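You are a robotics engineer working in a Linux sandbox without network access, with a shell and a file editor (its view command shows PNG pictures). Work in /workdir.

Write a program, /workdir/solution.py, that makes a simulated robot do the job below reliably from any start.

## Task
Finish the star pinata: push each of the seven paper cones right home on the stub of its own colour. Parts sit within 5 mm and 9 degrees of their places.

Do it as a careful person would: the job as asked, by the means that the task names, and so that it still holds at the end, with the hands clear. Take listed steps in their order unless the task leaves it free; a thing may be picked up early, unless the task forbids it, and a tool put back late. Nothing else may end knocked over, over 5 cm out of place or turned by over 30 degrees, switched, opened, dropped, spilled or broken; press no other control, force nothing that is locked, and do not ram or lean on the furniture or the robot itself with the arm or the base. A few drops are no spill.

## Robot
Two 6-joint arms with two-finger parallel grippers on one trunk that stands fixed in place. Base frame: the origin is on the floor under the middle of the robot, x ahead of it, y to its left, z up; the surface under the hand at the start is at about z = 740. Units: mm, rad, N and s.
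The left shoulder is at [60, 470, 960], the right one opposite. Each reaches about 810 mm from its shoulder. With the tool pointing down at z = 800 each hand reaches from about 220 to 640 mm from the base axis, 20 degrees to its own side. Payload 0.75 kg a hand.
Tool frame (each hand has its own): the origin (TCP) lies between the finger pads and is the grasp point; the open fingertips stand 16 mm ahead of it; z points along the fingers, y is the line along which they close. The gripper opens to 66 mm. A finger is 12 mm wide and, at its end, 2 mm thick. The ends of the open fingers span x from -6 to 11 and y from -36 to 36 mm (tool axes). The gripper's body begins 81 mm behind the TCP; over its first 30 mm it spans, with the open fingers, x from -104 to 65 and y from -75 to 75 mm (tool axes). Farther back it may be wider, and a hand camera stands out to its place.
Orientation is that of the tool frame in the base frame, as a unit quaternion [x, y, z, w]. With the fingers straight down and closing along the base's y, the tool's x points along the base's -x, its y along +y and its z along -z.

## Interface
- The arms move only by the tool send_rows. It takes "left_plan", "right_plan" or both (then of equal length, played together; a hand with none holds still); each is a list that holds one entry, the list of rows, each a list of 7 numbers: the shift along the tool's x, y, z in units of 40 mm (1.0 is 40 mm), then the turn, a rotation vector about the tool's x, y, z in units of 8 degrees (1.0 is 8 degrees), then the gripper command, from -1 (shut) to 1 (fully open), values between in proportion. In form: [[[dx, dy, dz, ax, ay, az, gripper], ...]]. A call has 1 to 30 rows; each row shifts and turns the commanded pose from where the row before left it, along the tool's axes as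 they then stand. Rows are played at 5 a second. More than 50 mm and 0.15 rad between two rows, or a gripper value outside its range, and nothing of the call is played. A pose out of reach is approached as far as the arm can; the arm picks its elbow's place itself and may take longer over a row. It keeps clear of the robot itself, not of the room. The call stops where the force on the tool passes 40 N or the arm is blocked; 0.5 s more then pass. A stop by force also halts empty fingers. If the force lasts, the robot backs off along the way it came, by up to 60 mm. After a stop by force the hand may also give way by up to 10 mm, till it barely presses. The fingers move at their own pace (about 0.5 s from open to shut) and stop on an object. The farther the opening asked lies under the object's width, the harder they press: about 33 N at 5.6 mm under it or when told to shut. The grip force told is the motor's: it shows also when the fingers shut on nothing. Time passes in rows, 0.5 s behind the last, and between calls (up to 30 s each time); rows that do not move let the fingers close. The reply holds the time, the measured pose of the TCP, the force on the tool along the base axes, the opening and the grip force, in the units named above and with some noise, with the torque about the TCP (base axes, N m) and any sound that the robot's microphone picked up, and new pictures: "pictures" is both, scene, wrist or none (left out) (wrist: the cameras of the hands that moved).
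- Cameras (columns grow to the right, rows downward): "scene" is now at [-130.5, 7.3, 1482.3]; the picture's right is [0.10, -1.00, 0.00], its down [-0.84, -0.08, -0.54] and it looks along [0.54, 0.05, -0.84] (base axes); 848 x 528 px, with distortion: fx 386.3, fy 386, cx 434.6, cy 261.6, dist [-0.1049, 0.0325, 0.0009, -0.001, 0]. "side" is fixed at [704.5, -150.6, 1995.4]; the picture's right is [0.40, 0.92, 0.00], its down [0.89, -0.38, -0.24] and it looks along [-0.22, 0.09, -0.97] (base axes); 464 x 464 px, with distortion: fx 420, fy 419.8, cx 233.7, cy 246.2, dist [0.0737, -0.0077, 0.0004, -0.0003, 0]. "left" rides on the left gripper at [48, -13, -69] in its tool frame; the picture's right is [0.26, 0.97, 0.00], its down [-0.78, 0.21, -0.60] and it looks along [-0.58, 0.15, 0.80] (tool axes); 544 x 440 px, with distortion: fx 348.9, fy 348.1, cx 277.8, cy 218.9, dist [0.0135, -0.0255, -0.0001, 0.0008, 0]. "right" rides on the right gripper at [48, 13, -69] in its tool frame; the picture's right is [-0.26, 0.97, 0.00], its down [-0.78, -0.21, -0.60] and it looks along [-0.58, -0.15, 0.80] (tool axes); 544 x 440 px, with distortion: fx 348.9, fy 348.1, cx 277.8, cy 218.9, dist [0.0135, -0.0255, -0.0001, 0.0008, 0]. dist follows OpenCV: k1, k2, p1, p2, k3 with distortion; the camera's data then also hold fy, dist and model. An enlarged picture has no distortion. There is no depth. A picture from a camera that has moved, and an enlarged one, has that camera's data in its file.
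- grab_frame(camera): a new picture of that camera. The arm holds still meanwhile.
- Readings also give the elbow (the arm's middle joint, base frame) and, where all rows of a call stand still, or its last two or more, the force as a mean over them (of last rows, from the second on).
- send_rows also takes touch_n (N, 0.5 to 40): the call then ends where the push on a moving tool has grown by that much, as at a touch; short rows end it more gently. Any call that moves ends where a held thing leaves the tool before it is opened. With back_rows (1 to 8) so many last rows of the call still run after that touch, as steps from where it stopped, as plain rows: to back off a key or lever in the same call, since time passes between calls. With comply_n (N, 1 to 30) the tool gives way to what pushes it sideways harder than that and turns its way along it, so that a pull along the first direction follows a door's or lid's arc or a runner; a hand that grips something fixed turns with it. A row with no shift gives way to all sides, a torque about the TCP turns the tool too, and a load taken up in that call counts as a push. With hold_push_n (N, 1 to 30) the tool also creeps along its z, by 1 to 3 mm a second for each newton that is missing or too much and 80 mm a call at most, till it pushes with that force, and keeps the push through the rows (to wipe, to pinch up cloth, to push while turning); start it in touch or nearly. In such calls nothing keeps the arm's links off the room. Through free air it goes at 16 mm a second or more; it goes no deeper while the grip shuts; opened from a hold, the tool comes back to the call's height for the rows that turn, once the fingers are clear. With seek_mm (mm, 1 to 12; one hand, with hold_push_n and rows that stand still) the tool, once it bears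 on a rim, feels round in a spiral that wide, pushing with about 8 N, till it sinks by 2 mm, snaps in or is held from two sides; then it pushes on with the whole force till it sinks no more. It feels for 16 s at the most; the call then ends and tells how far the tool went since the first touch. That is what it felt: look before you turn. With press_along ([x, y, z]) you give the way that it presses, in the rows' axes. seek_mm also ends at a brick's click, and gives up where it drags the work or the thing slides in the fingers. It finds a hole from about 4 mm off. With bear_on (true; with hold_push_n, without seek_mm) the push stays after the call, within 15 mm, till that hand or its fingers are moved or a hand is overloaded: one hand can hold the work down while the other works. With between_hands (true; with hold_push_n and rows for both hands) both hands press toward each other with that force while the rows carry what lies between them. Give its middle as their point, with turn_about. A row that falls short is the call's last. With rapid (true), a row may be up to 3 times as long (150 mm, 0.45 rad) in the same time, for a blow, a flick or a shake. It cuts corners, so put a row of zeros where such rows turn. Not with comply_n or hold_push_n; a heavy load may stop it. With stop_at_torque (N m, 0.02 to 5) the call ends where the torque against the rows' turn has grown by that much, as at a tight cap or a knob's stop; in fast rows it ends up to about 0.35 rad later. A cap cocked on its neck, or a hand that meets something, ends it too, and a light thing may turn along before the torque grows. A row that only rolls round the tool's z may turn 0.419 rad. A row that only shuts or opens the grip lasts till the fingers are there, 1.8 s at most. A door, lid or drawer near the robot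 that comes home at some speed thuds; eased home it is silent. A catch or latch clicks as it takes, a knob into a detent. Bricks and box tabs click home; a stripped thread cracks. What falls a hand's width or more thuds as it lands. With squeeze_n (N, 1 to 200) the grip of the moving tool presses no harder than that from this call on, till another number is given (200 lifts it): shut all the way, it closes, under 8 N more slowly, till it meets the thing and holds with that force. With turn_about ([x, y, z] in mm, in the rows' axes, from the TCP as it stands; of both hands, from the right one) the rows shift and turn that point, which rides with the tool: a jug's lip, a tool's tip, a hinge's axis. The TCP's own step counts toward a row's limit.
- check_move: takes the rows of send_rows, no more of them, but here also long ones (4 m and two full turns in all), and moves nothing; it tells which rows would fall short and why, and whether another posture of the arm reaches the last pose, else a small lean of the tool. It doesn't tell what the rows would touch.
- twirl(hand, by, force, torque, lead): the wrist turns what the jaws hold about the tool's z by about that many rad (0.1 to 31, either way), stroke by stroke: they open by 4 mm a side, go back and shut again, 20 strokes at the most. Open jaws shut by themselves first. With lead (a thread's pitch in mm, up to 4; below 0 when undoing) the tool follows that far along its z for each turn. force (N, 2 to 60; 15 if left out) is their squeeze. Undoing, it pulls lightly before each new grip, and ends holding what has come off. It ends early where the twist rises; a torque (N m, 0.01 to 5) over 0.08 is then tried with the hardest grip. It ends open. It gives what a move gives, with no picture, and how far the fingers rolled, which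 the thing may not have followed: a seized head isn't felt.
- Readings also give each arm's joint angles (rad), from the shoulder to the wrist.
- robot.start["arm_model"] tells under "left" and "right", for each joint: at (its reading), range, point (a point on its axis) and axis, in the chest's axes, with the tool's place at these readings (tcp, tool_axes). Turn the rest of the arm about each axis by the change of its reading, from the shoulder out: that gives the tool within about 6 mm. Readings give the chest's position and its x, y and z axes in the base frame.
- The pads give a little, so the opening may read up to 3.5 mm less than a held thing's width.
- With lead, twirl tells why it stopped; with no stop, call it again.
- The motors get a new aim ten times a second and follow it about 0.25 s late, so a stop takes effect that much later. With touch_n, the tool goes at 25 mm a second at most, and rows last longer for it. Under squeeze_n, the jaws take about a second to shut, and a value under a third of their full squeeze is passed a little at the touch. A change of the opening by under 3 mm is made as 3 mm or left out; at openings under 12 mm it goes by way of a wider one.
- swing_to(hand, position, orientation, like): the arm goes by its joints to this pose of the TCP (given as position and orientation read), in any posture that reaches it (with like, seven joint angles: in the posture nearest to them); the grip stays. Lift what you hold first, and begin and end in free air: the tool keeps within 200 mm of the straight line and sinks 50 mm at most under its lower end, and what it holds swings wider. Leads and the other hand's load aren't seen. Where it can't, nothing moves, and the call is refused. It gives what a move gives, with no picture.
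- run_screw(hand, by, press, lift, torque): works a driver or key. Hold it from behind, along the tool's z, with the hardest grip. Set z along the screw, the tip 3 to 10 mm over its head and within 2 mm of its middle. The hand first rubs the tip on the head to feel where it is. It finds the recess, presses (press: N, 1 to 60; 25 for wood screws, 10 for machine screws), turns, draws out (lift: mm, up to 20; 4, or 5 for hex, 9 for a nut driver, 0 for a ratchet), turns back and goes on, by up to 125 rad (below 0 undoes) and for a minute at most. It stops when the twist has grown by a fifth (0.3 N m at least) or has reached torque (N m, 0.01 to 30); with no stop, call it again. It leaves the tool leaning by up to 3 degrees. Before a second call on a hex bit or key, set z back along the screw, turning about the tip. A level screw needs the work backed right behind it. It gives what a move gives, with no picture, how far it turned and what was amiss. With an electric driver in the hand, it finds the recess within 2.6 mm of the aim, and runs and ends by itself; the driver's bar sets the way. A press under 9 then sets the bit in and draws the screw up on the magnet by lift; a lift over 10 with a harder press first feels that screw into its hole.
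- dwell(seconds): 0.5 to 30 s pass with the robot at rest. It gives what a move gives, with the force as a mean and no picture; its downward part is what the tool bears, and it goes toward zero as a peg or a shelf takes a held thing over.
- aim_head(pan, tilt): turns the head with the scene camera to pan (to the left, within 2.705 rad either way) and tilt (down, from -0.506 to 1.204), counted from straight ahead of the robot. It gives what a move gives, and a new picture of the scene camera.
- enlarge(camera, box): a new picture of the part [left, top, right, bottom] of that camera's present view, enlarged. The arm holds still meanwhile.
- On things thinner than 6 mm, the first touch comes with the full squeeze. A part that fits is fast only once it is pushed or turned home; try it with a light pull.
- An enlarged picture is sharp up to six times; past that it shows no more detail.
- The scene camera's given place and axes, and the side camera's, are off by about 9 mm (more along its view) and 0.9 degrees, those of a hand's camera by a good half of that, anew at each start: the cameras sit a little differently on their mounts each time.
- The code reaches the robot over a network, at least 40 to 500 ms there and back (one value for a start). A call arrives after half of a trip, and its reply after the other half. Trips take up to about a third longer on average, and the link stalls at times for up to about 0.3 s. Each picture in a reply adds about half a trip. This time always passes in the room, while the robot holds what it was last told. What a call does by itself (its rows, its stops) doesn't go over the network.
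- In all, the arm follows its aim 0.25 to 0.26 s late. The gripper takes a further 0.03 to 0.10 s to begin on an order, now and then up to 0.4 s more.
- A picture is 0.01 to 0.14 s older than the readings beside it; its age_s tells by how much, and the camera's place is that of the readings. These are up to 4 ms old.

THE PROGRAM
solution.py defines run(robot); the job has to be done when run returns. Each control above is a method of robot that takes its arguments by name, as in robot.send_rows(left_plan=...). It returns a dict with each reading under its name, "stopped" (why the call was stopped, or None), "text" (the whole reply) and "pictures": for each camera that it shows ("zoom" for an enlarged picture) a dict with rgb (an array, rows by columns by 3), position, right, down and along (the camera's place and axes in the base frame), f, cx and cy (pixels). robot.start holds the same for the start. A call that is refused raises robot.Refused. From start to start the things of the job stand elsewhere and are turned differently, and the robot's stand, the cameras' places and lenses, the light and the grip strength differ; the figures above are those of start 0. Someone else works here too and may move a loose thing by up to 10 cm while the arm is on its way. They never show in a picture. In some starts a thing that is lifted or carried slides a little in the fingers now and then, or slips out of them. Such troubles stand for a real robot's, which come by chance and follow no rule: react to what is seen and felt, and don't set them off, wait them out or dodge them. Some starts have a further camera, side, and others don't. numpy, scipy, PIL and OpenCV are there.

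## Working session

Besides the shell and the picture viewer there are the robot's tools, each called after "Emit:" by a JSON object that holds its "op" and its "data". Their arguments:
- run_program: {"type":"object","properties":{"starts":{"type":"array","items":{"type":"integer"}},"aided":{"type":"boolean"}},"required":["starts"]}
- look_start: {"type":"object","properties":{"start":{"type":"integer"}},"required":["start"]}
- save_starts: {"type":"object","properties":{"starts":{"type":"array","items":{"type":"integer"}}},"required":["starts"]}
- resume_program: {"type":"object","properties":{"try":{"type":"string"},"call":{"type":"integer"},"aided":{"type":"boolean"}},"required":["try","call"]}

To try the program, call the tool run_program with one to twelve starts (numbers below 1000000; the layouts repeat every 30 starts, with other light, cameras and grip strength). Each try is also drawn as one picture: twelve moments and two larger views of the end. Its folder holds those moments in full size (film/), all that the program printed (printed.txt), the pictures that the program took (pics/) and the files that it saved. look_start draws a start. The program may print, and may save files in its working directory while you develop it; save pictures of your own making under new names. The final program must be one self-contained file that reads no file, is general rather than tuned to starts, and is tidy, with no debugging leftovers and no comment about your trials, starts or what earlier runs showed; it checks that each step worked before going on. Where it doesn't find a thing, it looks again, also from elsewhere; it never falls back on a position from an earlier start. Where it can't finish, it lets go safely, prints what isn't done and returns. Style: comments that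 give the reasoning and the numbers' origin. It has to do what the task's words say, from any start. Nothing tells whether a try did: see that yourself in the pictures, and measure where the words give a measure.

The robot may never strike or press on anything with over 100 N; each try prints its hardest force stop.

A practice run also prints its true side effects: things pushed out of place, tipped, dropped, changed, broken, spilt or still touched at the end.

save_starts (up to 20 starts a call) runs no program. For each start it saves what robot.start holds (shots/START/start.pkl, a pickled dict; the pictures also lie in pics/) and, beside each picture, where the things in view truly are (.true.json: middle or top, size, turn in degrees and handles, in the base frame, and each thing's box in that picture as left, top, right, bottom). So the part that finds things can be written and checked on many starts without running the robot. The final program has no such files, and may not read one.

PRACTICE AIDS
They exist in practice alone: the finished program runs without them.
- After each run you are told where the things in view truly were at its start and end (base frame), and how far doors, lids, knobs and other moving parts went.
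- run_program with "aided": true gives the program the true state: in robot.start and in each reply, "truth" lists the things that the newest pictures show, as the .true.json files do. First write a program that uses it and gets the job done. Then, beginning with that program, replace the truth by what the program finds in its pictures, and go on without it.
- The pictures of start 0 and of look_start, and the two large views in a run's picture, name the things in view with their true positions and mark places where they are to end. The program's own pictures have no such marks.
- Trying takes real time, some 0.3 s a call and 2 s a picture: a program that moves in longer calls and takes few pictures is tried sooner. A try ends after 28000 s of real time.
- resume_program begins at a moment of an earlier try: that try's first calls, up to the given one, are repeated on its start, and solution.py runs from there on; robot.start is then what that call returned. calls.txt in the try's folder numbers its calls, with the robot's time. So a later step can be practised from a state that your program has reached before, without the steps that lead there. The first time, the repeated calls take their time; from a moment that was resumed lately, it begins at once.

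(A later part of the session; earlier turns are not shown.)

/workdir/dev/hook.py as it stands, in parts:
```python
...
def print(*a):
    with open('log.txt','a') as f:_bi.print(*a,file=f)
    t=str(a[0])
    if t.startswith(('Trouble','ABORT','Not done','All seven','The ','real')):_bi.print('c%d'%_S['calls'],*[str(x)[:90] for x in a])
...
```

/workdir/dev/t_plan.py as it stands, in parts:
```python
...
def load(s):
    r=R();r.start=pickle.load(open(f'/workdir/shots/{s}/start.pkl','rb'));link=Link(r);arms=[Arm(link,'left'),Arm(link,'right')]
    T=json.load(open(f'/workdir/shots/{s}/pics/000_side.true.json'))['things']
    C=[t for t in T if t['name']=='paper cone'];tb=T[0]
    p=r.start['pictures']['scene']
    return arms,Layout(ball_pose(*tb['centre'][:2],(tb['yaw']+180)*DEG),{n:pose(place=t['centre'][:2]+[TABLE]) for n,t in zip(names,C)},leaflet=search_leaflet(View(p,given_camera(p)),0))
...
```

```bash
cd /workdir; grep -E "SURVEY|stroke|plan |Trouble" runs/022_start17/log.txt | cut -c1-230
```

```text
c16 t12 SURVEY ball [656.4 -97.9] -13.3 loose ye(399,116) gr(436,-268) or(516,-264) pi(397,-505) pu(641,86) bl(423,-94) re(501,136) seated  missing [] leaf [ 874. -458.]
c33 t37 SURVEY ball [656.3 -97.8] -13.2 loose ye(399,116) gr(436,-268) or(515,-264) pi(397,-505) pu(641,86) bl(423,-94) re(501,136) seated  missing [] leaf [ 874. -458.]
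c50 t56 SURVEY ball [656.3 -97.8] -13.2 loose ye(399,116) gr(436,-268) or(516,-264) pi(397,-505) pu(641,86) bl(423,-94) re(501,136) seated  missing [] leaf [ 874. -458.]
c51 t56 stroke right to [590. -40.] -135 17 [ 29.8  30.6  77.1  14.   18.7 -19.6]
c82 t111 SURVEY ball [ 603.1 -100.6] -48.3 loose ye(399,116) gr(436,-268) or(516,-264) pi(397,-505) pu(641,86) bl(423,-94) re(501,136) seated  missing [] leaf [ 874. -458.]
c83 t111 stroke right to [590. -40.] -135 17 [  41.3   23.5   99.  -121.9   22.2  128.2]
c113 t163 SURVEY ball [583.7 -35.3] -75.0 loose ye(399,116) gr(436,-268) or(516,-264) pi(397,-505) pu(641,86) bl(423,-94) re(501,136) seated  missing [] leaf [ 874. -458.]
c114 t163 stroke right to [590. -40.] -135 25 [ 25.7  37.2  65.7  51.6  49.7 -75.5]
c139 t205 SURVEY ball [581.7 -36.4] -128.0 loose ye(399,116) gr(436,-268) or(516,-264) pi(397,-505) pu(641,86) bl(423,-94) re(501,136) seated  missing [] leaf [ 874. -458.]
c140 t205 stroke right to [590. -40.] -135 25 [ 47.6  28.8  80.5 -52.6  28.5  62. ]
c163 t241 SURVEY ball [581.8 -41.6] -135.1 loose ye(399,116) gr(436,-268) or(515,-264) pi(397,-505) pu(641,86) bl(423,-94) re(501,136) seated  missing [] leaf [ 874. -458.]
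c164 t241 plan yellow left 29 [-32.1  28.7 125.1  67.1 -29.2 -35.5]
c218 t338 SURVEY ball [583.6 -42.9] -136.5 loose gr(436,-268) or(515,-264) pi(397,-505) pu(641,86) bl(423,-94) re(501,136) seated ye[ 0.4 -0.1 -0.4][ 1.5 -2.3] missing [] leaf [ 874. -458.]
c219 t338 plan green right 23 [ 43.3  21.4 143.1  42.9 -34.7 -15.4]
c270 t437 SURVEY ball [585.1 -41.1] -138.8 loose or(516,-264) pi(397,-505) pu(641,86) bl(423,-94) re(501,136) seated ye[-0.4 -0.8  1. ][ 4.7 -1.7] gr[ 0.2 -0.7  2.7][0.  0.9] missing [] leaf [ 874. -458.]
c271 t437 plan orange right 25 [ 39.1  28.1 125.4  64.5 -30.3 -34.6]
c324 t541 SURVEY ball [588.  -38.9] -138.6 loose pi(397,-505) pu(641,86) bl(423,-94) re(501,136) seated ye[-0.4 -0.8  1.2][ 4.4 -1.2] gr[-0.1 -0.6  1.7][2.9 0.4] or[0.9 0.1 4.8][-3.  -3.3] missing [] leaf [ 874. -458.]
c325 t541 plan orange right 25 [  22.5   32.2   87.5 -120.   -57.7  -17.9]
Trouble: the right arm has not come to the posture that was planned.
c336 t563 SURVEY ball [588.  -38.9] -138.6 loose pi(397,-505) pu(641,86) bl(423,-94) re(501,136) seated ye[-0.4 -0.8  1.2][ 4.4 -1.3] gr[-0.  -0.6  1.7][2.9 0.4] or[0.9 0.1 4.8][-3.1 -3.3] missing [] leaf [ 874. -458.]
c337 t563 plan orange right 25 [ 50.   28.4  86.8 133.5 -49.9  11.1]
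c363 t613 SURVEY ball [589.7 -38. ] -138.4 loose pi(397,-505) pu(641,86) bl(423,-94) re(501,136) seated ye[-0.2 -0.6  0.6][ 3.8 -1.7] gr[ 0.1 -0.4  1.5][2.9 0.3] or[ 1. -0.  4.][-2.3 -2.8] missing [] leaf [ 874. -458.]
c364 t613 plan blue right 25 [ 68.2  41.2  96.5 -66.5  53.7 124.3]
c415 t707 SURVEY ball [591.6 -38.1] -136.5 loose pi(397,-505) pu(641,86) re(501,136) seated ye[-0.4 -0.8  1.1][ 4.6 -1.7] gr[-0.  -0.4  2.1][2.8 0.3] or[0.5 0.5 4.2][ 0.1 -3. ] bl[ 0.3 -0.   0.3][1.5 1.1] missing [] leaf [ 874. -4
c416 t707 plan orange right 19 [ 51.1  28.7  89.9 122.  -48.6  13. ]
c439 t755 SURVEY ball [592.6 -37.5] -136.3 loose pi(397,-505) pu(641,86) re(501,136) seated ye[-0.4 -0.8  1.1][ 4.5 -1.5] gr[-0.1 -0.5  1.9][2.9 0.5] or[ 0.8 -0.   3.9][-2.2 -2.8] bl[0.1 0.2 0.7][2.4 1. ] missing [] leaf [ 874. -4
c440 t755 stroke right to [592.6 -37.5] 120 22 [ 25.5  37.6  64.8  50.9  49.1 -74. ]
c470 t808 SURVEY ball [582.6 -36.6] 157.9 loose pi(397,-505) pu(641,86) re(501,136) seated ye[-0.1 -0.3  1.8][2.7 0.1] gr[-0.1 -0.6  1.5][ 3.4 -0.5] or[0.2 0.  3.7][-0.3  0.8] bl[0.4 0.5 3.3][-0.1 -1.8] missing [] leaf [ 874. -458
c471 t808 stroke right to [592.6 -37.5] 120 25 [ 33.5  33.4  64.9  18.3  46.8 -33.6]
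c491 t846 SURVEY ball [577.8 -33.1] 124.1 loose pi(397,-505) pu(641,86) re(501,136) seated ye[-0.  -0.3  2.3][ 3.  -0.5] gr[-0.3 -0.5  1.8][ 3.8 -0.2] or[ 0.6 -0.3  2.7][-1.2  1.8] bl[0.2 0.4 2.4][1.1 0.3] missing [] leaf [ 874. -
c492 t846 plan pink right 23 [ 30.1  21.2 144.1  91.8 -46.4 -20.1]
c549 t949 SURVEY ball [577.4 -34. ] 123.2 loose pu(641,86) re(501,136) seated ye[-0.  -0.5  2.5][ 3.4 -0.2] gr[-0.4 -0.6  2.1][ 4.4 -0.9] or[ 0.3 -0.6  3. ][0.4 1.5] pi[-0.   0.2  2.1][ 4.2 -0.1] bl[ 0.1 -0.   2.3][2.5 0.7] missin
c550 t949 stroke right to [577.4 -34. ] 135 25 [ 30.2  29.8  78.4  50.1  33.7 -67.8]
c571 t991 SURVEY ball [576.7 -35.9] 133.9 loose pu(642,86) re(501,136) seated ye[-0.1 -0.5  2.1][ 2.7 -0.2] gr[-0.3 -0.5  1.6][ 3.9 -1.3] or[-0.2 -0.6  2.1][1.8 1.1] pi[-0.2  0.4  2.6][ 4.5 -0.5] bl[0.2 0.3 2.6][ 1.5 -0. ] missing
c595 t1034 SURVEY ball [576.7 -36. ] 133.8 loose pu(642,86) re(512,120) seated ye[-0.1 -0.5  2.1][ 2.7 -0.2] gr[-0.3 -0.5  1.6][ 3.9 -1.3] or[-0.2 -0.6  2. ][1.8 1.1] pi[-0.2  0.4  2.6][ 4.5 -0.5] bl[0.2 0.3 2.7][ 1.4 -0. ] missin
c618 t1075 SURVEY ball [576.7 -35.9] 133.9 loose pu(642,86) re(511,123) seated ye[-0.1 -0.5  2.1][ 2.7 -0.2] gr[-0.3 -0.5  1.6][ 3.9 -1.3] or[-0.2 -0.6  2. ][1.9 1. ] pi[-0.2  0.4  2.6][ 4.5 -0.5] bl[0.2 0.3 2.7][ 1.4 -0. ] missin
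c643 t1120 SURVEY ball [576.7 -35.9] 133.9 loose pu(642,86) re(513,122) seated ye[-0.1 -0.6  2. ][ 2.7 -0.2] gr[-0.3 -0.5  1.6][ 3.9 -1.3] or[-0.2 -0.6  2. ][1.9 1. ] pi[-0.2  0.4  2.6][ 4.5 -0.5] bl[0.2 0.2 2.8][ 1.4 -0. ] missin
c667 t1163 SURVEY ball [576.7 -35.9] 133.9 loose pu(642,86) re(514,120) seated ye[-0.1 -0.6  2.1][ 2.7 -0.2] gr[-0.3 -0.5  1.6][ 3.8 -1.3] or[-0.2 -0.6  1.9][1.9 1. ] pi[-0.2  0.4  2.6][ 4.5 -0.5] bl[0.2 0.3 2.7][ 1.4 -0. ] missin
c690 t1206 SURVEY ball [576.7 -35.9] 133.9 loose pu(642,86) re(513,121) seated ye[-0.1 -0.6  2. ][ 2.7 -0.2] gr[-0.3 -0.5  1.6][ 3.9 -1.3] or[-0.2 -0.6  2. ][1.9 1. ] pi[-0.2  0.4  2.6][ 4.5 -0.5] bl[0.2 0.3 2.7][ 1.4 -0. ] missin
c720 t1254 SURVEY ball [576.7 -35.9] 133.9 loose pu(642,86) re(510,121) seated ye[-0.1 -0.5  2.1][ 2.7 -0.2] gr[-0.3 -0.5  1.6][ 3.9 -1.3] or[-0.2 -0.6  2. ][1.8 1. ] pi[-0.2  0.4  2.6][ 4.5 -0.5] bl[0.2 0.2 2.8][ 1.4 -0. ] missin
c749 t1300 SURVEY ball [576.7 -35.9] 133.9 loose pu(642,86) re(513,120) seated ye[-0.1 -0.6  2.1][ 2.7 -0.2] gr[-0.3 -0.5  1.6][ 3.8 -1.3] or[-0.2 -0.6  2. ][1.8 1. ] pi[-0.2  0.4  2.6][ 4.5 -0.5] bl[0.2 0.3 2.7][ 1.4 -0. ] missin
c773 t1341 SURVEY ball [576.7 -36. ] 133.8 loose pu(642,86) re(511,121) seated ye[-0.1 -0.5  2.1][ 2.7 -0.2] gr[-0.3 -0.5  1.6][ 3.9 -1.3] or[-0.2 -0.6  2. ][1.9 1. ] pi[-0.2  0.4  2.6][ 4.5 -0.5] bl[0.2 0.3 2.7][ 1.4 -0. ] missin
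c798 t1396 SURVEY ball [576.7 -36. ] 133.8 loose pu(643,86) re(430,56) seated ye[-0.1 -0.5  2.1][ 2.7 -0.2] gr[-0.3 -0.5  1.6][ 3.9 -1.3] or[-0.2 -0.6  2. ][1.8 1. ] pi[-0.2  0.4  2.6][ 4.5 -0.5] bl[0.2 0.3 2.7][ 1.4 -0. ] missing
c799 t1396 stroke left to [ 430. -120.] -60 13 [-39.9  38.3  64.2 -29.5  28.4  36.2]
c824 t1445 SURVEY ball [ 436.2 -119.8] 134.6 loose pu(641,86) re(429,56) seated ye[-0.2 -0.7  2.4][3.6 0.2] gr[-0.2 -0.6  1.8][ 4.3 -1. ] or[ 0.4 -0.5  3.9][-1.4  1.9] pi[-0.   0.4  2.6][ 3.9 -0.7] bl[0.5 0.6 2.5][-0.1 -0.7] missi
c825 t1445 stroke right to [ 430. -120.] -60 25 [ 52.8  31.4  60.5 -12.9  88.5  89.2]
c845 t1492 SURVEY ball [ 436.8 -127.8] -62.3 loose pu(641,86) re(429,56) seated ye[-0.1  0.2  2.5][2.3 0.3] gr[-0.1  0.8  1.8][ 3.5 -0.2] or[-0.3  0.8  2.4][ 4.4 -1.1] pi[ 0.2 -0.9  2.3][2.5 0.7] bl[-0.  -0.3  2.4][3.7 1.1] missin
c846 t1492 plan purple left 12 [-39.4  51.4  74.8  60.   17.  -72.3]
Trouble: the purple cone does not go on its stub.
c894 t1578 SURVEY ball [ 441.3 -131.4] -67.2 loose re(429,56) seated ye[0.  0.2 2.4][ 2.6 -0.7] gr[-0.2  0.8  1.9][ 3.9 -0.5] or[-0.2  0.5  2.3][ 4.9 -0.1] pi[ 0.2 -0.8  2. ][ 3.2 -0.2] bl[ 0.  -0.3  2.7][4.2 1.2] missing [] leaf 
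c934 t1648 SURVEY ball [ 443.4 -132.3] -69.2 loose re(429,56) seated ye[ 0.1 -0.3  2. ][2.6 0.7] gr[-0.1  0.7  2.1][ 3.3 -0.9] or[-0.1  0.5  2.3][4.9 0. ] pi[ 0.2 -1.   1.9][ 3.3 -0.3] pu[ 0.  -0.2  1.2][ 2.9 -1. ] bl[ 0.  -0.3  2
c935 t1648 stroke right to [430. -80.] -120 25 [ 48.9   8.3  98.5 -17.8  52.4  35.9]
c957 t1690 SURVEY ball [425.3 -78.4] -111.8 loose re(429,56) seated ye[ 0.1 -1.1  2. ][2.5 1.7] gr[0.4 0.8 1.8][ 2.6 -0.7] or[-0.1  0.8  1.4][5.1 0.8] pi[-0.2 -0.6  1.4][ 4.3 -1.5] pu[-0.  -0.3  1.7][2.9 0.3] bl[-0.   0.3  2.4][4.
c958 t1690 stroke left to [430. -80.] -120 25 [-58.1  29.1  72.9   7.6  39.2 -11.1]
c977 t1725 SURVEY ball [423.8 -76.4] -119.3 loose re(429,56) seated ye[ 0.3 -0.6  1.4][1.4 0.7] gr[0.2 0.4 2.3][ 2.5 -0.7] or[0.1 0.9 1.9][ 3.5 -0.9] pi[-0.3 -0.7  1.7][ 4.2 -0.7] pu[ 0.  -0.2  1.9][3.1 0.3] bl[0.1 0.1 1.3][3.  0.
c978 t1725 plan red left 14 [-33.4  37.2 105.7  94.2 -32.  -58.5]
c1020 t1814 SURVEY ball [423.8 -76.2] -119.3 loose  seated ye[ 0.2 -0.8  2. ][2.1 1.1] gr[0.1 0.3 2.6][ 2.5 -0.8] or[0.1 0.7 1.7][4.3 0.3] pi[-0.3 -0.7  1.8][ 4.6 -1.3] pu[-0.  -0.6  2.5][3.9 0.4] bl[0.  0.2 2.1][4.3 1.3] re[0.7 0
```

```bash
cd /workdir; grep -E "push orange|true ball" runs/022_start17/log.txt | cut -c1-260 | sed -n 7,40p; echo; grep -E "push|Trouble|true ball" runs/022_start6/log.txt | cut -c1-200 | tail -42
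```

```text
    true ball [587. -48.] -136 
    true ball [589. -49.] -137 ye [ 1.3 -0.2  0.9] 68
    true ball [591. -47.] -139 ye [ 3.6 -0.3  1.2] 72 gr [ 1.6 -0.4  1.6] 69
c300 t496 push orange [ 2.3 -0.5 34.5] [-1.2 -0. ] lag [ 0.9 -0.8 -0.1] F [-1.4, -1.2, 1.2] true [ 2.9 -2.8 34.3] 69
c302 t500 push orange [ 3.8  0.7 28.8] [-0.7 -0.5] lag [ 1.7 -0.8  1.6] F [-2.5, -2.0, 0.5] true [ 4.2 -4.5 29.3] 69
c304 t504 push orange [ 2.3 -0.8 23.3] [ 0.1 -0.1] lag [ 1.1 -0.5 -0.3] F [-4.8, -2.2, 0.2] true [ 2.9 -3.5 23.6] 70
c306 t508 push orange [ 0.8 -0.8 17.8] [ 0.2 -0.2] lag [ 0.3 -0.2 -0.6] F [-3.6, -1.1, 0.2] true [ 2.6 -2.5 17.6] 69
c308 t513 push orange [-0.3 -0.5 12. ] [-0.6 -0.3] lag [-0.2  0.5  0.7] F [0.5, -0.4, 1.4] true [ 2.8 -3.   9.9] 70
c310 t517 push orange [ 1.1 -1.   7. ] [-1.9 -0.3] lag [-0.3  0.3 -0.8] F [-6.3, -2.9, 0.8] true [ 2.1 -3.3  5.6] 70
c312 t521 push orange [ 0.  -0.6  1.9] [-1.6 -0.3] lag [ 0.4  1.2 -0.8] F [-8.2, -4.7, 2.8] true [ 0.5 -0.7  1.5] 68
c314 t525 push orange [-0.2 -1.1  1.1] [-1.3 -0. ] lag [ 0.5  1.6 -2.4] F [-6.8, -5.2, 3.0] true [ 0.2 -0.1  0.8] 68
    true ball [593. -45.] -139 ye [ 4.  -0.5  2.1] 72 gr [ 3.8 -0.1  1.7] 72 or [1.3 0.7 1. ] 68
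    true ball [593. -45.] -139 ye [ 4.  -0.5  2.1] 72 gr [ 3.8 -0.1  1.7] 72 or [1.3 0.7 1. ] 68
c351 t593 push orange [-0.2 -0.8  2.2] [0.5 0.2] lag [-1.5  2.5  2.2] F [0.0, -2.8, 2.7] true [ 1.4 -0.7  1.1] 68
c353 t597 push orange [-1.1 -0.   1.3] [ 0.7 -0.3] lag [-0.4  1.6 -1.1] F [-0.7, -0.4, 2.4] true [ 0.2 -0.1  0.8] 68
    true ball [595. -44.] -139 ye [ 2.7 -0.3  1.6] 71 gr [ 3.8 -0.1  1.7] 72 or [1.6 0.  1.7] 68
    true ball [597. -45.] -137 ye [ 3.9 -0.7  2. ] 72 gr [ 4.1 -0.9  2.6] 72 or [ 2.7 -0.7  1.8] 71 bl [ 1.3 -0.2  0.9] 68
c428 t735 push orange [-1.7  0.1  1.7] [4.2 0.1] lag [-2.  3.  2.] F [1.0, 0.1, 2.5] true [ 0.9 -0.7  2.6] 68
c430 t739 push orange [-2.6  0.9 -1.4] [ 5.8 -0.4] lag [ 0.3  1.2 -1.5] F [-5.4, -5.4, 3.4] true [ 0.1 -0.   0.6] 68
    true ball [598. -44.] -137 ye [4.  0.3 2.2] 72 gr [4.  0.1 2.3] 72 or [1.3 0.7 0.9] 68 bl [1.8 0.5 2. ] 69
    true ball [588. -43.] 157 ye [2.6 0.7 1.4] 71 gr [3.  1.  2.4] 71 or [1.5 0.5 1.3] 69 bl [2.6 0.7 1.4] 70
    true ball [584. -39.] 123 ye [ 2.6 -0.4  1.6] 71 gr [2.8 1.8 1.9] 71 or [1.4 1.2 1.1] 68 bl [2.7 2.6 1.7] 70
    true ball [583. -40.] 122 ye [3.9 0.7 2.1] 72 gr [3.9 0.8 2. ] 72 or [2.5 0.5 1.2] 70 pi [4.  0.9 2.1] 71 bl [3.9 1.7 2.1] 71
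    true ball [582. -42.] 133 ye [ 3.  -0.7  2.4] 71 gr [ 2.7 -0.2  1.8] 71 or [2.7 0.7 1.8] 70 pi [ 4.2 -0.6  2.8] 72 bl [2.8 1.5 1.9] 71
    true ball [582. -42.] 133 ye [ 3.  -0.7  2.4] 71 gr [ 2.7 -0.2  1.8] 71 or [2.7 0.7 1.8] 70 pi [ 4.2 -0.6  2.8] 72 bl [2.8 1.5 1.9] 71
    true ball [582. -42.] 133 ye [ 3.  -0.7  2.4] 71 gr [ 2.7 -0.2  1.8] 71 or [2.7 0.7 1.8] 70 pi [ 4.2 -0.6  2.8] 72 bl [2.8 1.5 1.9] 71
    true ball [582. -42.] 133 ye [ 3.  -0.7  2.4] 71 gr [ 2.7 -0.2  1.8] 71 or [2.7 0.7 1.8] 70 pi [ 4.2 -0.6  2.8] 72 bl [2.8 1.5 1.9] 71
    true ball [582. -42.] 133 ye [ 3.  -0.7  2.4] 71 gr [ 2.7 -0.2  1.8] 71 or [2.7 0.7 1.8] 70 pi [ 4.2 -0.6  2.8] 72 bl [2.8 1.5 1.9] 71
    true ball [582. -42.] 133 ye [ 3.  -0.7  2.4] 71 gr [ 2.7 -0.2  1.8] 71 or [2.7 0.7 1.8] 70 pi [ 4.2 -0.6  2.8] 72 bl [2.8 1.5 1.9] 71
    true ball [582. -42.] 133 ye [ 3.  -0.7  2.4] 71 gr [ 2.7 -0.2  1.8] 71 or [2.7 0.7 1.8] 70 pi [ 4.2 -0.6  2.8] 72 bl [2.8 1.5 1.9] 71
    true ball [582. -42.] 133 ye [ 3.  -0.7  2.4] 71 gr [ 2.7 -0.2  1.8] 71 or [2.7 0.7 1.8] 70 pi [ 4.2 -0.6  2.8] 72 bl [2.8 1.5 1.9] 71
    true ball [582. -42.] 133 ye [ 3.  -0.7  2.4] 71 gr [ 2.7 -0.2  1.8] 71 or [2.7 0.7 1.8] 70 pi [ 4.2 -0.6  2.8] 72 bl [2.8 1.5 1.9] 71
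    true ball [582. -42.] 133 ye [ 3.  -0.7  2.4] 71 gr [ 2.7 -0.2  1.8] 71 or [2.7 0.7 1.8] 70 pi [ 4.2 -0.6  2.8] 72 bl [2.8 1.5 1.9] 71
    true ball [ 441. -125.] 134 ye [3.8 0.3 1.7] 72 gr [ 3.8 -0.2  1.8] 72 or [2.7 0.  1.8] 70 pi [ 3.9 -0.7  2.1] 72 bl [ 2.8 -0.7  1.9] 69

c293 t490 push purple [ 0.   0.4 26.3] [-0.9  0. ] lag [ 0.2 -2.  -1.7] F [-2.1, 2.3, -1.8] true [-1.3  0.7 26.6] 68
c295 t494 push purple [ 1.5  0.6 22.2] [-4.   0.4] lag [-0.6 -1.8 -1.1] F [-2.5, 2.1, -1.4] true [-2.8  4.  22.9] 65
c297 t498 push purple [ 1.2  0.1 18. ] [-0.3  0.3] lag [ 0.1 -1.3 -0.7] F [-1.3, 2.2, -1.9] true [-0.4  1.7 18.1] 68
c299 t503 push purple [ 0.9  0.5 14.2] [-0.6  0.4] lag [ 0.8 -2.2 -0.1] F [-1.2, 0.7, -0.6] true [ 1.2  1.3 14.1] 68
c301 t507 push purple [1.1 0.8 9.4] [-0.4  0. ] lag [ 0.4 -1.2 -0.3] F [-0.7, 1.3, -1.4] true [0.6 1.2 9.9] 68
c303 t511 push purple [0.3 0.2 6.6] [-0.4  0.4] lag [ 0.3 -2.8 -2. ] F [-4.4, 2.5, -2.3] true [0.4 1.8 6.8] 68
c305 t515 push purple [0.9 0.1 3.5] [-0.5  0.2] lag [ 0.5 -2.7 -0.9] F [-2.0, 1.9, -0.8] true [0.2 1.5 3.5] 68
c307 t519 push purple [0.9 0.1 0.9] [-0.   0.3] lag [-0.4 -3.2 -1.4] F [-3.2, 2.0, -1.0] true [0.3 0.9 1.1] 68
c309 t523 push purple [ 1.6 -0.2  0.9] [0.3 0.6] lag [-1.  -4.4 -1.5] F [-1.8, 2.3, -0.2] true [1.1 2.  0.5] 69
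    true ball [457.  37.] -19 ye [4.5 0.2 3.6] 72 gr [4.  0.5 2.3] 72 pi [4.1 0.3 2.6] 72 pu [1.4 0.9 1.2] 69
Trouble: the left arm has not come to the posture that was planned.
    true ball [457.  37.] -19 ye [4.5 0.2 3.6] 72 gr [4.  0.5 2.3] 72 pi [4.1 0.3 2.6] 72 pu [1.4 0.9 1.2] 69
c368 t619 push blue [ 0.7  1.6 34.3] [ 0.1 -0.2] lag [ 0.6 -1.4  1. ] F [-5.7, 2.3, -0.8] true [ 0.7  2.1 34.1] 68
c370 t623 push blue [ 2.3  1.  28.5] [0. 0.] lag [-0.6 -0.6  1.4] F [4.2, -1.4, -1.3] true [ 1.6  1.  28.4] 68
c372 t627 push blue [ 1.5 -0.3 23.4] [2.5 0.1] lag [-1.6  0.3  0.1] F [3.2, -1.6, -1.7] true [ 1.7 -1.4 23.2] 70
c374 t631 push blue [ 0.5 -0.1 19.6] [6.5 0.5] lag [-2.3  0.1  0.3] F [5.4, -3.5, -1.9] true [ 5.6 -3.7 19.5] 73
c376 t635 push blue [-0.1 -0.2 17.3] [7.5 0.5] lag [-3.  -2.1 -1.1] F [-2.4, 1.7, -2.4] true [ 5.8 -2.1 17.3] 74
c378 t640 push blue [ 0.1 -0.5 15.2] [7.4 0.2] lag [-3.5 -1.9 -1.7] F [-4.6, 3.3, -3.7] true [ 5.9 -3.  15. ] 74
c380 t644 push blue [ 0.3 -0.5 14.6] [7.1 0.6] lag [-4.3 -2.9 -1.9] F [-0.3, 2.3, -2.1] true [ 5.7 -3.8 14.4] 74
c382 t648 push blue [ 0.3 -0.4 13.2] [7.7 0.6] lag [-4.2 -2.4 -1.8] F [-3.7, 2.2, -3.6] true [ 5.8 -4.7 12.1] 74
c384 t652 push blue [ 0.3 -0.5 13.2] [7.4 1.1] lag [-4.7 -3.4 -2.3] F [-6.3, 3.5, -1.4] true [ 6.1 -3.9 12.7] 74
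c386 t656 push blue [ 0.4 -0.1 12.1] [7.  1.9] lag [-5.  -2.2 -1.5] F [0.1, 1.4, 1.8] true [ 6.5 -3.1 11.2] 74
c388 t660 push blue [ 0.8 -0.3 11. ] [6.  2.4] lag [-5.5 -2.7 -1.7] F [-4.2, 2.3, -1.4] true [ 6. -1. 10.] 74
c390 t665 push blue [ 1.2 -0.9 10. ] [5.6 2.6] lag [-5.9 -2.1 -2.2] F [0.9, 0.7, -0.5] true [5.8 0.5 9.4] 73
c392 t669 push blue [ 0.8 -0.4  7.1] [4.5 3.2] lag [-3.7 -1.4 -0.9] F [1.0, -0.1, -1.0] true [4.8 0.1 6.8] 73
c394 t673 push blue [ 0.5 -0.6  5.6] [3.6 3.6] lag [-4.7 -2.3 -1.9] F [-0.8, 1.3, -1.0] true [4.  1.3 5. ] 72
c396 t677 push blue [ 0.5 -0.6  4.6] [2.9 3.7] lag [-4.8 -2.7 -2.2] F [-3.2, 3.9, 0.1] true [3.5 1.1 3.7] 72
c398 t681 push blue [ 0.8 -0.7  3.7] [2.4 4.6] lag [-5.1 -1.7 -1.5] F [-1.8, 1.6, 2.0] true [4.4 3.3 3.2] 72
c400 t686 push blue [ 0.2 -0.7  2.8] [2.  4.5] lag [-4.3 -2.8 -2.4] F [-4.2, 2.7, -1.0] true [3.3 2.4 3.1] 71
c402 t690 push blue [ 0.2 -0.8  2.6] [1.7 4.8] lag [-5.1 -2.8 -2.5] F [0.8, 1.9, 0.0] true [3.  1.6 2.6] 71
c404 t694 push blue [ 0.4 -0.9  2.7] [1.2 5. ] lag [-6.1 -2.6 -2.1] F [-0.5, 1.1, 0.9] true [3.3 3.2 3.3] 71
c406 t698 push blue [ 0.2 -1.   2.7] [1.4 5.1] lag [-5.5 -3.9 -2.4] F [-2.6, 2.4, 0.0] true [3.  3.8 2.5] 72
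c408 t702 push blue [ 0.5 -0.9  3. ] [-0.3  4.9] lag [-5.7 -4.7 -2.2] F [-5.1, 5.0, 0.6] true [4.  1.6 2.2] 72
Trouble: the blue cone does not go on its stub.
Trouble: the left arm was stopped: stopped in row 5 (left hand): the force on the tool passed its limit at 40 N (the readings are from after the stop); the commanded pose is now the measured one.
Trouble: the left arm was stopped: stopped in row 6 (left hand): the force on the tool passed its limit at 40 N (the readings are from after the stop); the commanded pose is now the measured one.
    true ball [497. 145.] 3 ye [1.4 0.  1.1] 69 gr [ 4.  -1.3  2.1] 72 pi [3.  0.6 2.5] 71 pu [2.9 0.1 2.2] 71
Trouble: the cone cannot be made out in the fingers.
    true ball [497. 145.] 3 ye [1.4 0.  1.1] 69 gr [ 4.  -1.3  2.1] 72 pi [3.  0.6 2.5] 71 pu [2.9 0.1 2.2] 71
Trouble: the cone cannot be made out in the fingers.
    true ball [497. 145.] 3 ye [1.4 0.  1.1] 69 gr [ 4.  -1.3  2.1] 72 pi [3.  0.6 2.5] 71 pu [2.9 0.1 2.2] 71
Trouble: the left arm has not come to the posture that was planned.
```

```bash
cd /workdir; grep -E "push yellow|true ball" runs/022_start6/log.txt | cut -c1-200 | sed -n 6,16p; for d in runs/022_*; do grep "true ball" $d/log.txt | tail -1 | cut -c1-250; done; ls runs/022_start6 | grep -v "^v[0-9]"; tail -5 runs/022_start6/printed.txt | cut -c1-600
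```

```text
c118 t177 push yellow [ 0.2 -0.3 27.1] [-0.1 -0.2] lag [ 0.2 -1.1  0.2] F [0.3, 0.1, -3.3] true [ 0.3 -2.3 27.9] 68
c120 t181 push yellow [ 0.1  0.4 22. ] [0.  0.1] lag [ 0.9 -0.4 -1.4] F [1.1, -5.3, -3.4] true [-0.6 -2.8 22.9] 67
c122 t185 push yellow [ 0.8  0.6 18.9] [-0.3 -0.1] lag [ 2.4  1.3 -1.3] F [0.5, -4.1, -3.7] true [-1.  -1.  19.3] 67
c124 t189 push yellow [ 0.2  0.6 15.5] [-0.1  0.4] lag [ 2.4  0.8 -0.9] F [1.1, -7.2, -3.8] true [-1.1 -0.9 16.3] 67
c126 t193 push yellow [-1.4  0.3 12.6] [-0.6  0.6] lag [ 2.6  0.8 -1.4] F [2.2, -6.0, -4.1] true [-1.3  0.  13.3] 67
c128 t198 push yellow [-2.  -0.1 11.8] [-0.4  0. ] lag [ 4.5  2.6 -1.9] F [1.5, -6.2, -3.2] true [-0.6 -0.7 12.2] 67
c130 t202 push yellow [-2.3  0.3 10.2] [-0.1  0.9] lag [ 3.6  2.1 -2.1] F [-0.2, -1.9, -3.7] true [-1.1  1.6 10.9] 67
c132 t206 push yellow [-2.8 -0.   7. ] [0.9 1. ] lag [ 3.3  0.5 -0.8] F [1.9, -3.6, -3.1] true [-1.5  0.8  7.3] 67
c134 t210 push yellow [-2.   0.1  3.8] [0.9 1.1] lag [ 2.2  1.2 -0.9] F [2.0, -8.9, -3.7] true [-0.5  0.   4.6] 67
c136 t214 push yellow [-2.5  0.2  1. ] [1.1 1.4] lag [ 3.7 -0.1 -1.5] F [1.3, -1.9, -3.9] true [-0.6 -0.7  1.6] 67
c138 t218 push yellow [-2.2  0.2  1.3] [1.5 1.7] lag [ 5.5  2.  -1.9] F [0.7, -3.6, -3.3] true [-0.6  1.4  1.6] 67
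    true ball [417. -57.] 3 ye [3.9 0.9 2. ] 72 gr [ 4.2 -0.5  2.6] 72 or [ 3.9 -1.4  2.1] 72 pi [ 3.9 -0.4  2.1] 72 pu [ 4.  -1.3  2.1] 72 bl [3.9 0.9 2. ] 72 re [-0.1 -1.   0.4] 0
    true ball [366. -49.] -38 ye [ 4.2 -0.4  2.8] 72 gr [ 4.  -0.8  2.3] 72 or [ 3.9 -1.6  2. ] 72 pi [ 4.  -0.2  2.2] 72 pu [ 2.7 -1.   1.7] 71 bl [2.6 0.3 1.4] 71 re [ 0.6 -0.8  0.4] 0
    true ball [448.  98.] 148 ye [4.1 0.  2.4] 72 gr [ 4.3 -2.7  3.1] 72 or [ 4.  -0.9  2.1] 72 pi [ 4.  -0.9  2.1] 72 pu [ 3.9 -0.7  2.1] 72 bl [ 1.5 -1.3  1.5] 69 re [ 0.5 -0.8  0.4] 0
    true ball [429. -81.] -120 ye [2.9 0.7 2.2] 71 gr [ 4.3 -1.   2.9] 72 or [ 4.1 -0.2  2.6] 72 pi [3.6 0.2 1.3] 72 pu [3.9 0.  2. ] 72 bl [2.9 0.7 2.2] 71 re [0.9 0.5 0.4] 0
    true ball [330. -23.] -18 ye [4.  0.8 2.1] 72 gr [2.5 0.7 1.3] 70 or [3.8 1.  1.7] 72 pi [4.3 0.3 2.9] 72 pu [4.2 0.3 2.7] 72 bl [4.  0.8 2.1] 72 re [-0.3  1.   0.4] 0
    true ball [ 404. -123.] 28 ye [3.9 0.3 2. ] 72 gr [ 4.3 -0.3  2.9] 72 or [4.2 0.9 2.9] 72 pi [3.9 1.4 2. ] 72 pu [ 4.  -0.9  2.1] 72 bl [1.7 0.3 1.9] 69 re [0.  0.  0.4] 0
    true ball [497. 145.] 3 ye [1.4 0.  1.1] 69 gr [ 4.  -1.3  2.1] 72 pi [3.  0.6 2.5] 71 pu [2.9 0.1 2.2] 71
    true ball [399. -58.] -28 ye [2.8 0.  2. ] 71 gr [ 3.9 -0.3  2. ] 72 or [4.  2.2 2.4] 72 pi [3.9 0.8 2. ] 72 pu [4.3 1.7 3. ] 72 bl [4.  0.9 2.1] 72 re [0.  0.  0.4] 0
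calls.txt
film
film.png
fits.pkl
log.txt
paths.pkl
pics
printed.txt
solution.py
texts.txt
c418 Trouble: the cone cannot be made out in the fingers.
c425 Trouble: the cone cannot be made out in the fingers.
c432 Trouble: the left arm has not come to the posture that was planned.
c434 ABORT ('the left arm was stopped: stopped in row 6 (left hand): the held thing left the tool; th
c434 real 1018 calls 434
```

```bash
cd /workdir; python3 - <<'E'
import json,glob
f=sorted(glob.glob('shots/0/pics/*scene*.true.json'))[0]
d=json.load(open(f))
print(json.dumps(d)[:1800])
E
ls start0 start0/pics; cat start0/pics/000_scene.json | head -c 1500
```

```text
{"time_s": 0.0, "things": [{"name": "pinata ball", "centre": [594.0, 38.0, 849.0], "size": [197.0, 178.0, 219.0], "yaw": -35.0, "tilt": 0, "foot_top_z": [740.0, 959.0], "box": [401, 113, 482, 206]}, {"name": "paper cone", "centre": [387.0, -481.0, 801.0], "size": [45.0, 45.0, 121.0], "yaw": 62.0, "tilt": 0, "foot_top_z": [740.0, 861.0], "box": [647, 232, 687, 275]}, {"name": "paper cone", "centre": [355.0, 394.0, 801.0], "size": [45.0, 45.0, 121.0], "yaw": 96.0, "tilt": 0, "foot_top_z": [740.0, 861.0], "box": [263, 217, 295, 260]}, {"name": "paper cone", "centre": [383.0, -262.0, 801.0], "size": [45.0, 45.0, 121.0], "yaw": -17.0, "tilt": 0, "foot_top_z": [740.0, 861.0], "box": [555, 225, 585, 269]}, {"name": "paper cone", "centre": [495.0, -402.0, 801.0], "size": [45.0, 45.0, 121.0], "yaw": -62.0, "tilt": 0, "foot_top_z": [740.0, 861.0], "box": [606, 191, 641, 235]}, {"name": "paper cone", "centre": [355.0, 242.0, 801.0], "size": [45.0, 45.0, 121.0], "yaw": -142.0, "tilt": 0, "foot_top_z": [740.0, 861.0], "box": [332, 221, 358, 264]}, {"name": "paper cone", "centre": [419.0, 466.0, 801.0], "size": [45.0, 45.0, 121.0], "yaw": 43.0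, "tilt": 0, "foot_top_z": [740.0, 861.0], "box": [242, 192, 275, 236]}, {"name": "paper cone", "centre": [365.0, 123.0, 801.0], "size": [45.0, 45.0, 121.0], "yaw": 105.0, "tilt": 0, "foot_top_z": [740.0, 861.0], "box": [389, 220, 410, 264]}]}
start0:
pics

start0/pics:
000_left.json
000_left.png
000_right.json
000_right.png
000_scene.json
000_scene.png
000_side.json
000_side.png
{"position": [-130.5, 7.3, 1482.3], "right": [0.0958, -0.9954, 0.0], "down": [-0.8356, -0.0804, -0.5434], "along": [0.5409, 0.0521, -0.8395], "f": 386.3, "cx": 434.6, "cy": 261.6, "fy": 386.0, "dist": [-0.1049, 0.0325, 0.0009, -0.001, 0], "model": "radial", "age_s": 0.024}
```

```bash
cd /workdir; grep -n -B1 -A3 "at its end" runs/022_*/texts.txt | cut -c1-420; grep -h -c "at its end" runs/02[01]_*/texts.txt 2>/dev/null | tr '\n' ' '
```

```text
runs/022_start6/texts.txt-753-PLAY left n36 bias [0. 0. 0. 0. 0. 0.] from [   4.1   24.    93.4  136.9   -4.1 -123.3] to [16.7 -8.4 91.9  0.  96.5 16.7]
runs/022_start6/texts.txt:754:c433 ('send_rows',) time: 746.6 | left_position: [679.4, 524.3, 990.7] | left_orientation: [0.076, 0.846, 0.092, 0.519] | left_wrist_force: [1.3, -0.8, -2.6] | left_ft_torque: [-0.03, 0.08, -0.04] | left_finger_gap: 31.0 | left_grasp_force: 11.1 | left_joint angles: [-0.089, 0.407, 0.0, 1.621, -2.522, -0.003, 2.255] | left_elbow: [233.0, 485.0, 1212.0] | left hand out of reach, approache
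runs/022_start6/texts.txt-755-c434 ('send_rows',) time: 749.7 | left_position: [619.7, 484.0, 955.8] | left_orientation: [0.32, 0.846, 0.015, 0.426] | left_wrist_force: [-0.1, -0.8, 0.8] | left_ft_torque: [0.07, 0.01, -0.04] | left_finger_gap: 0.0 | left_grasp_force: 4.7 | left_joint angles: [-0.152, 0.332, 0.0, 1.73, -2.168, -0.442, 1.497] | left_elbow: [212.0, 493.0, 1224.0] | right_position: [358.7, -559.8, 1105.9
```

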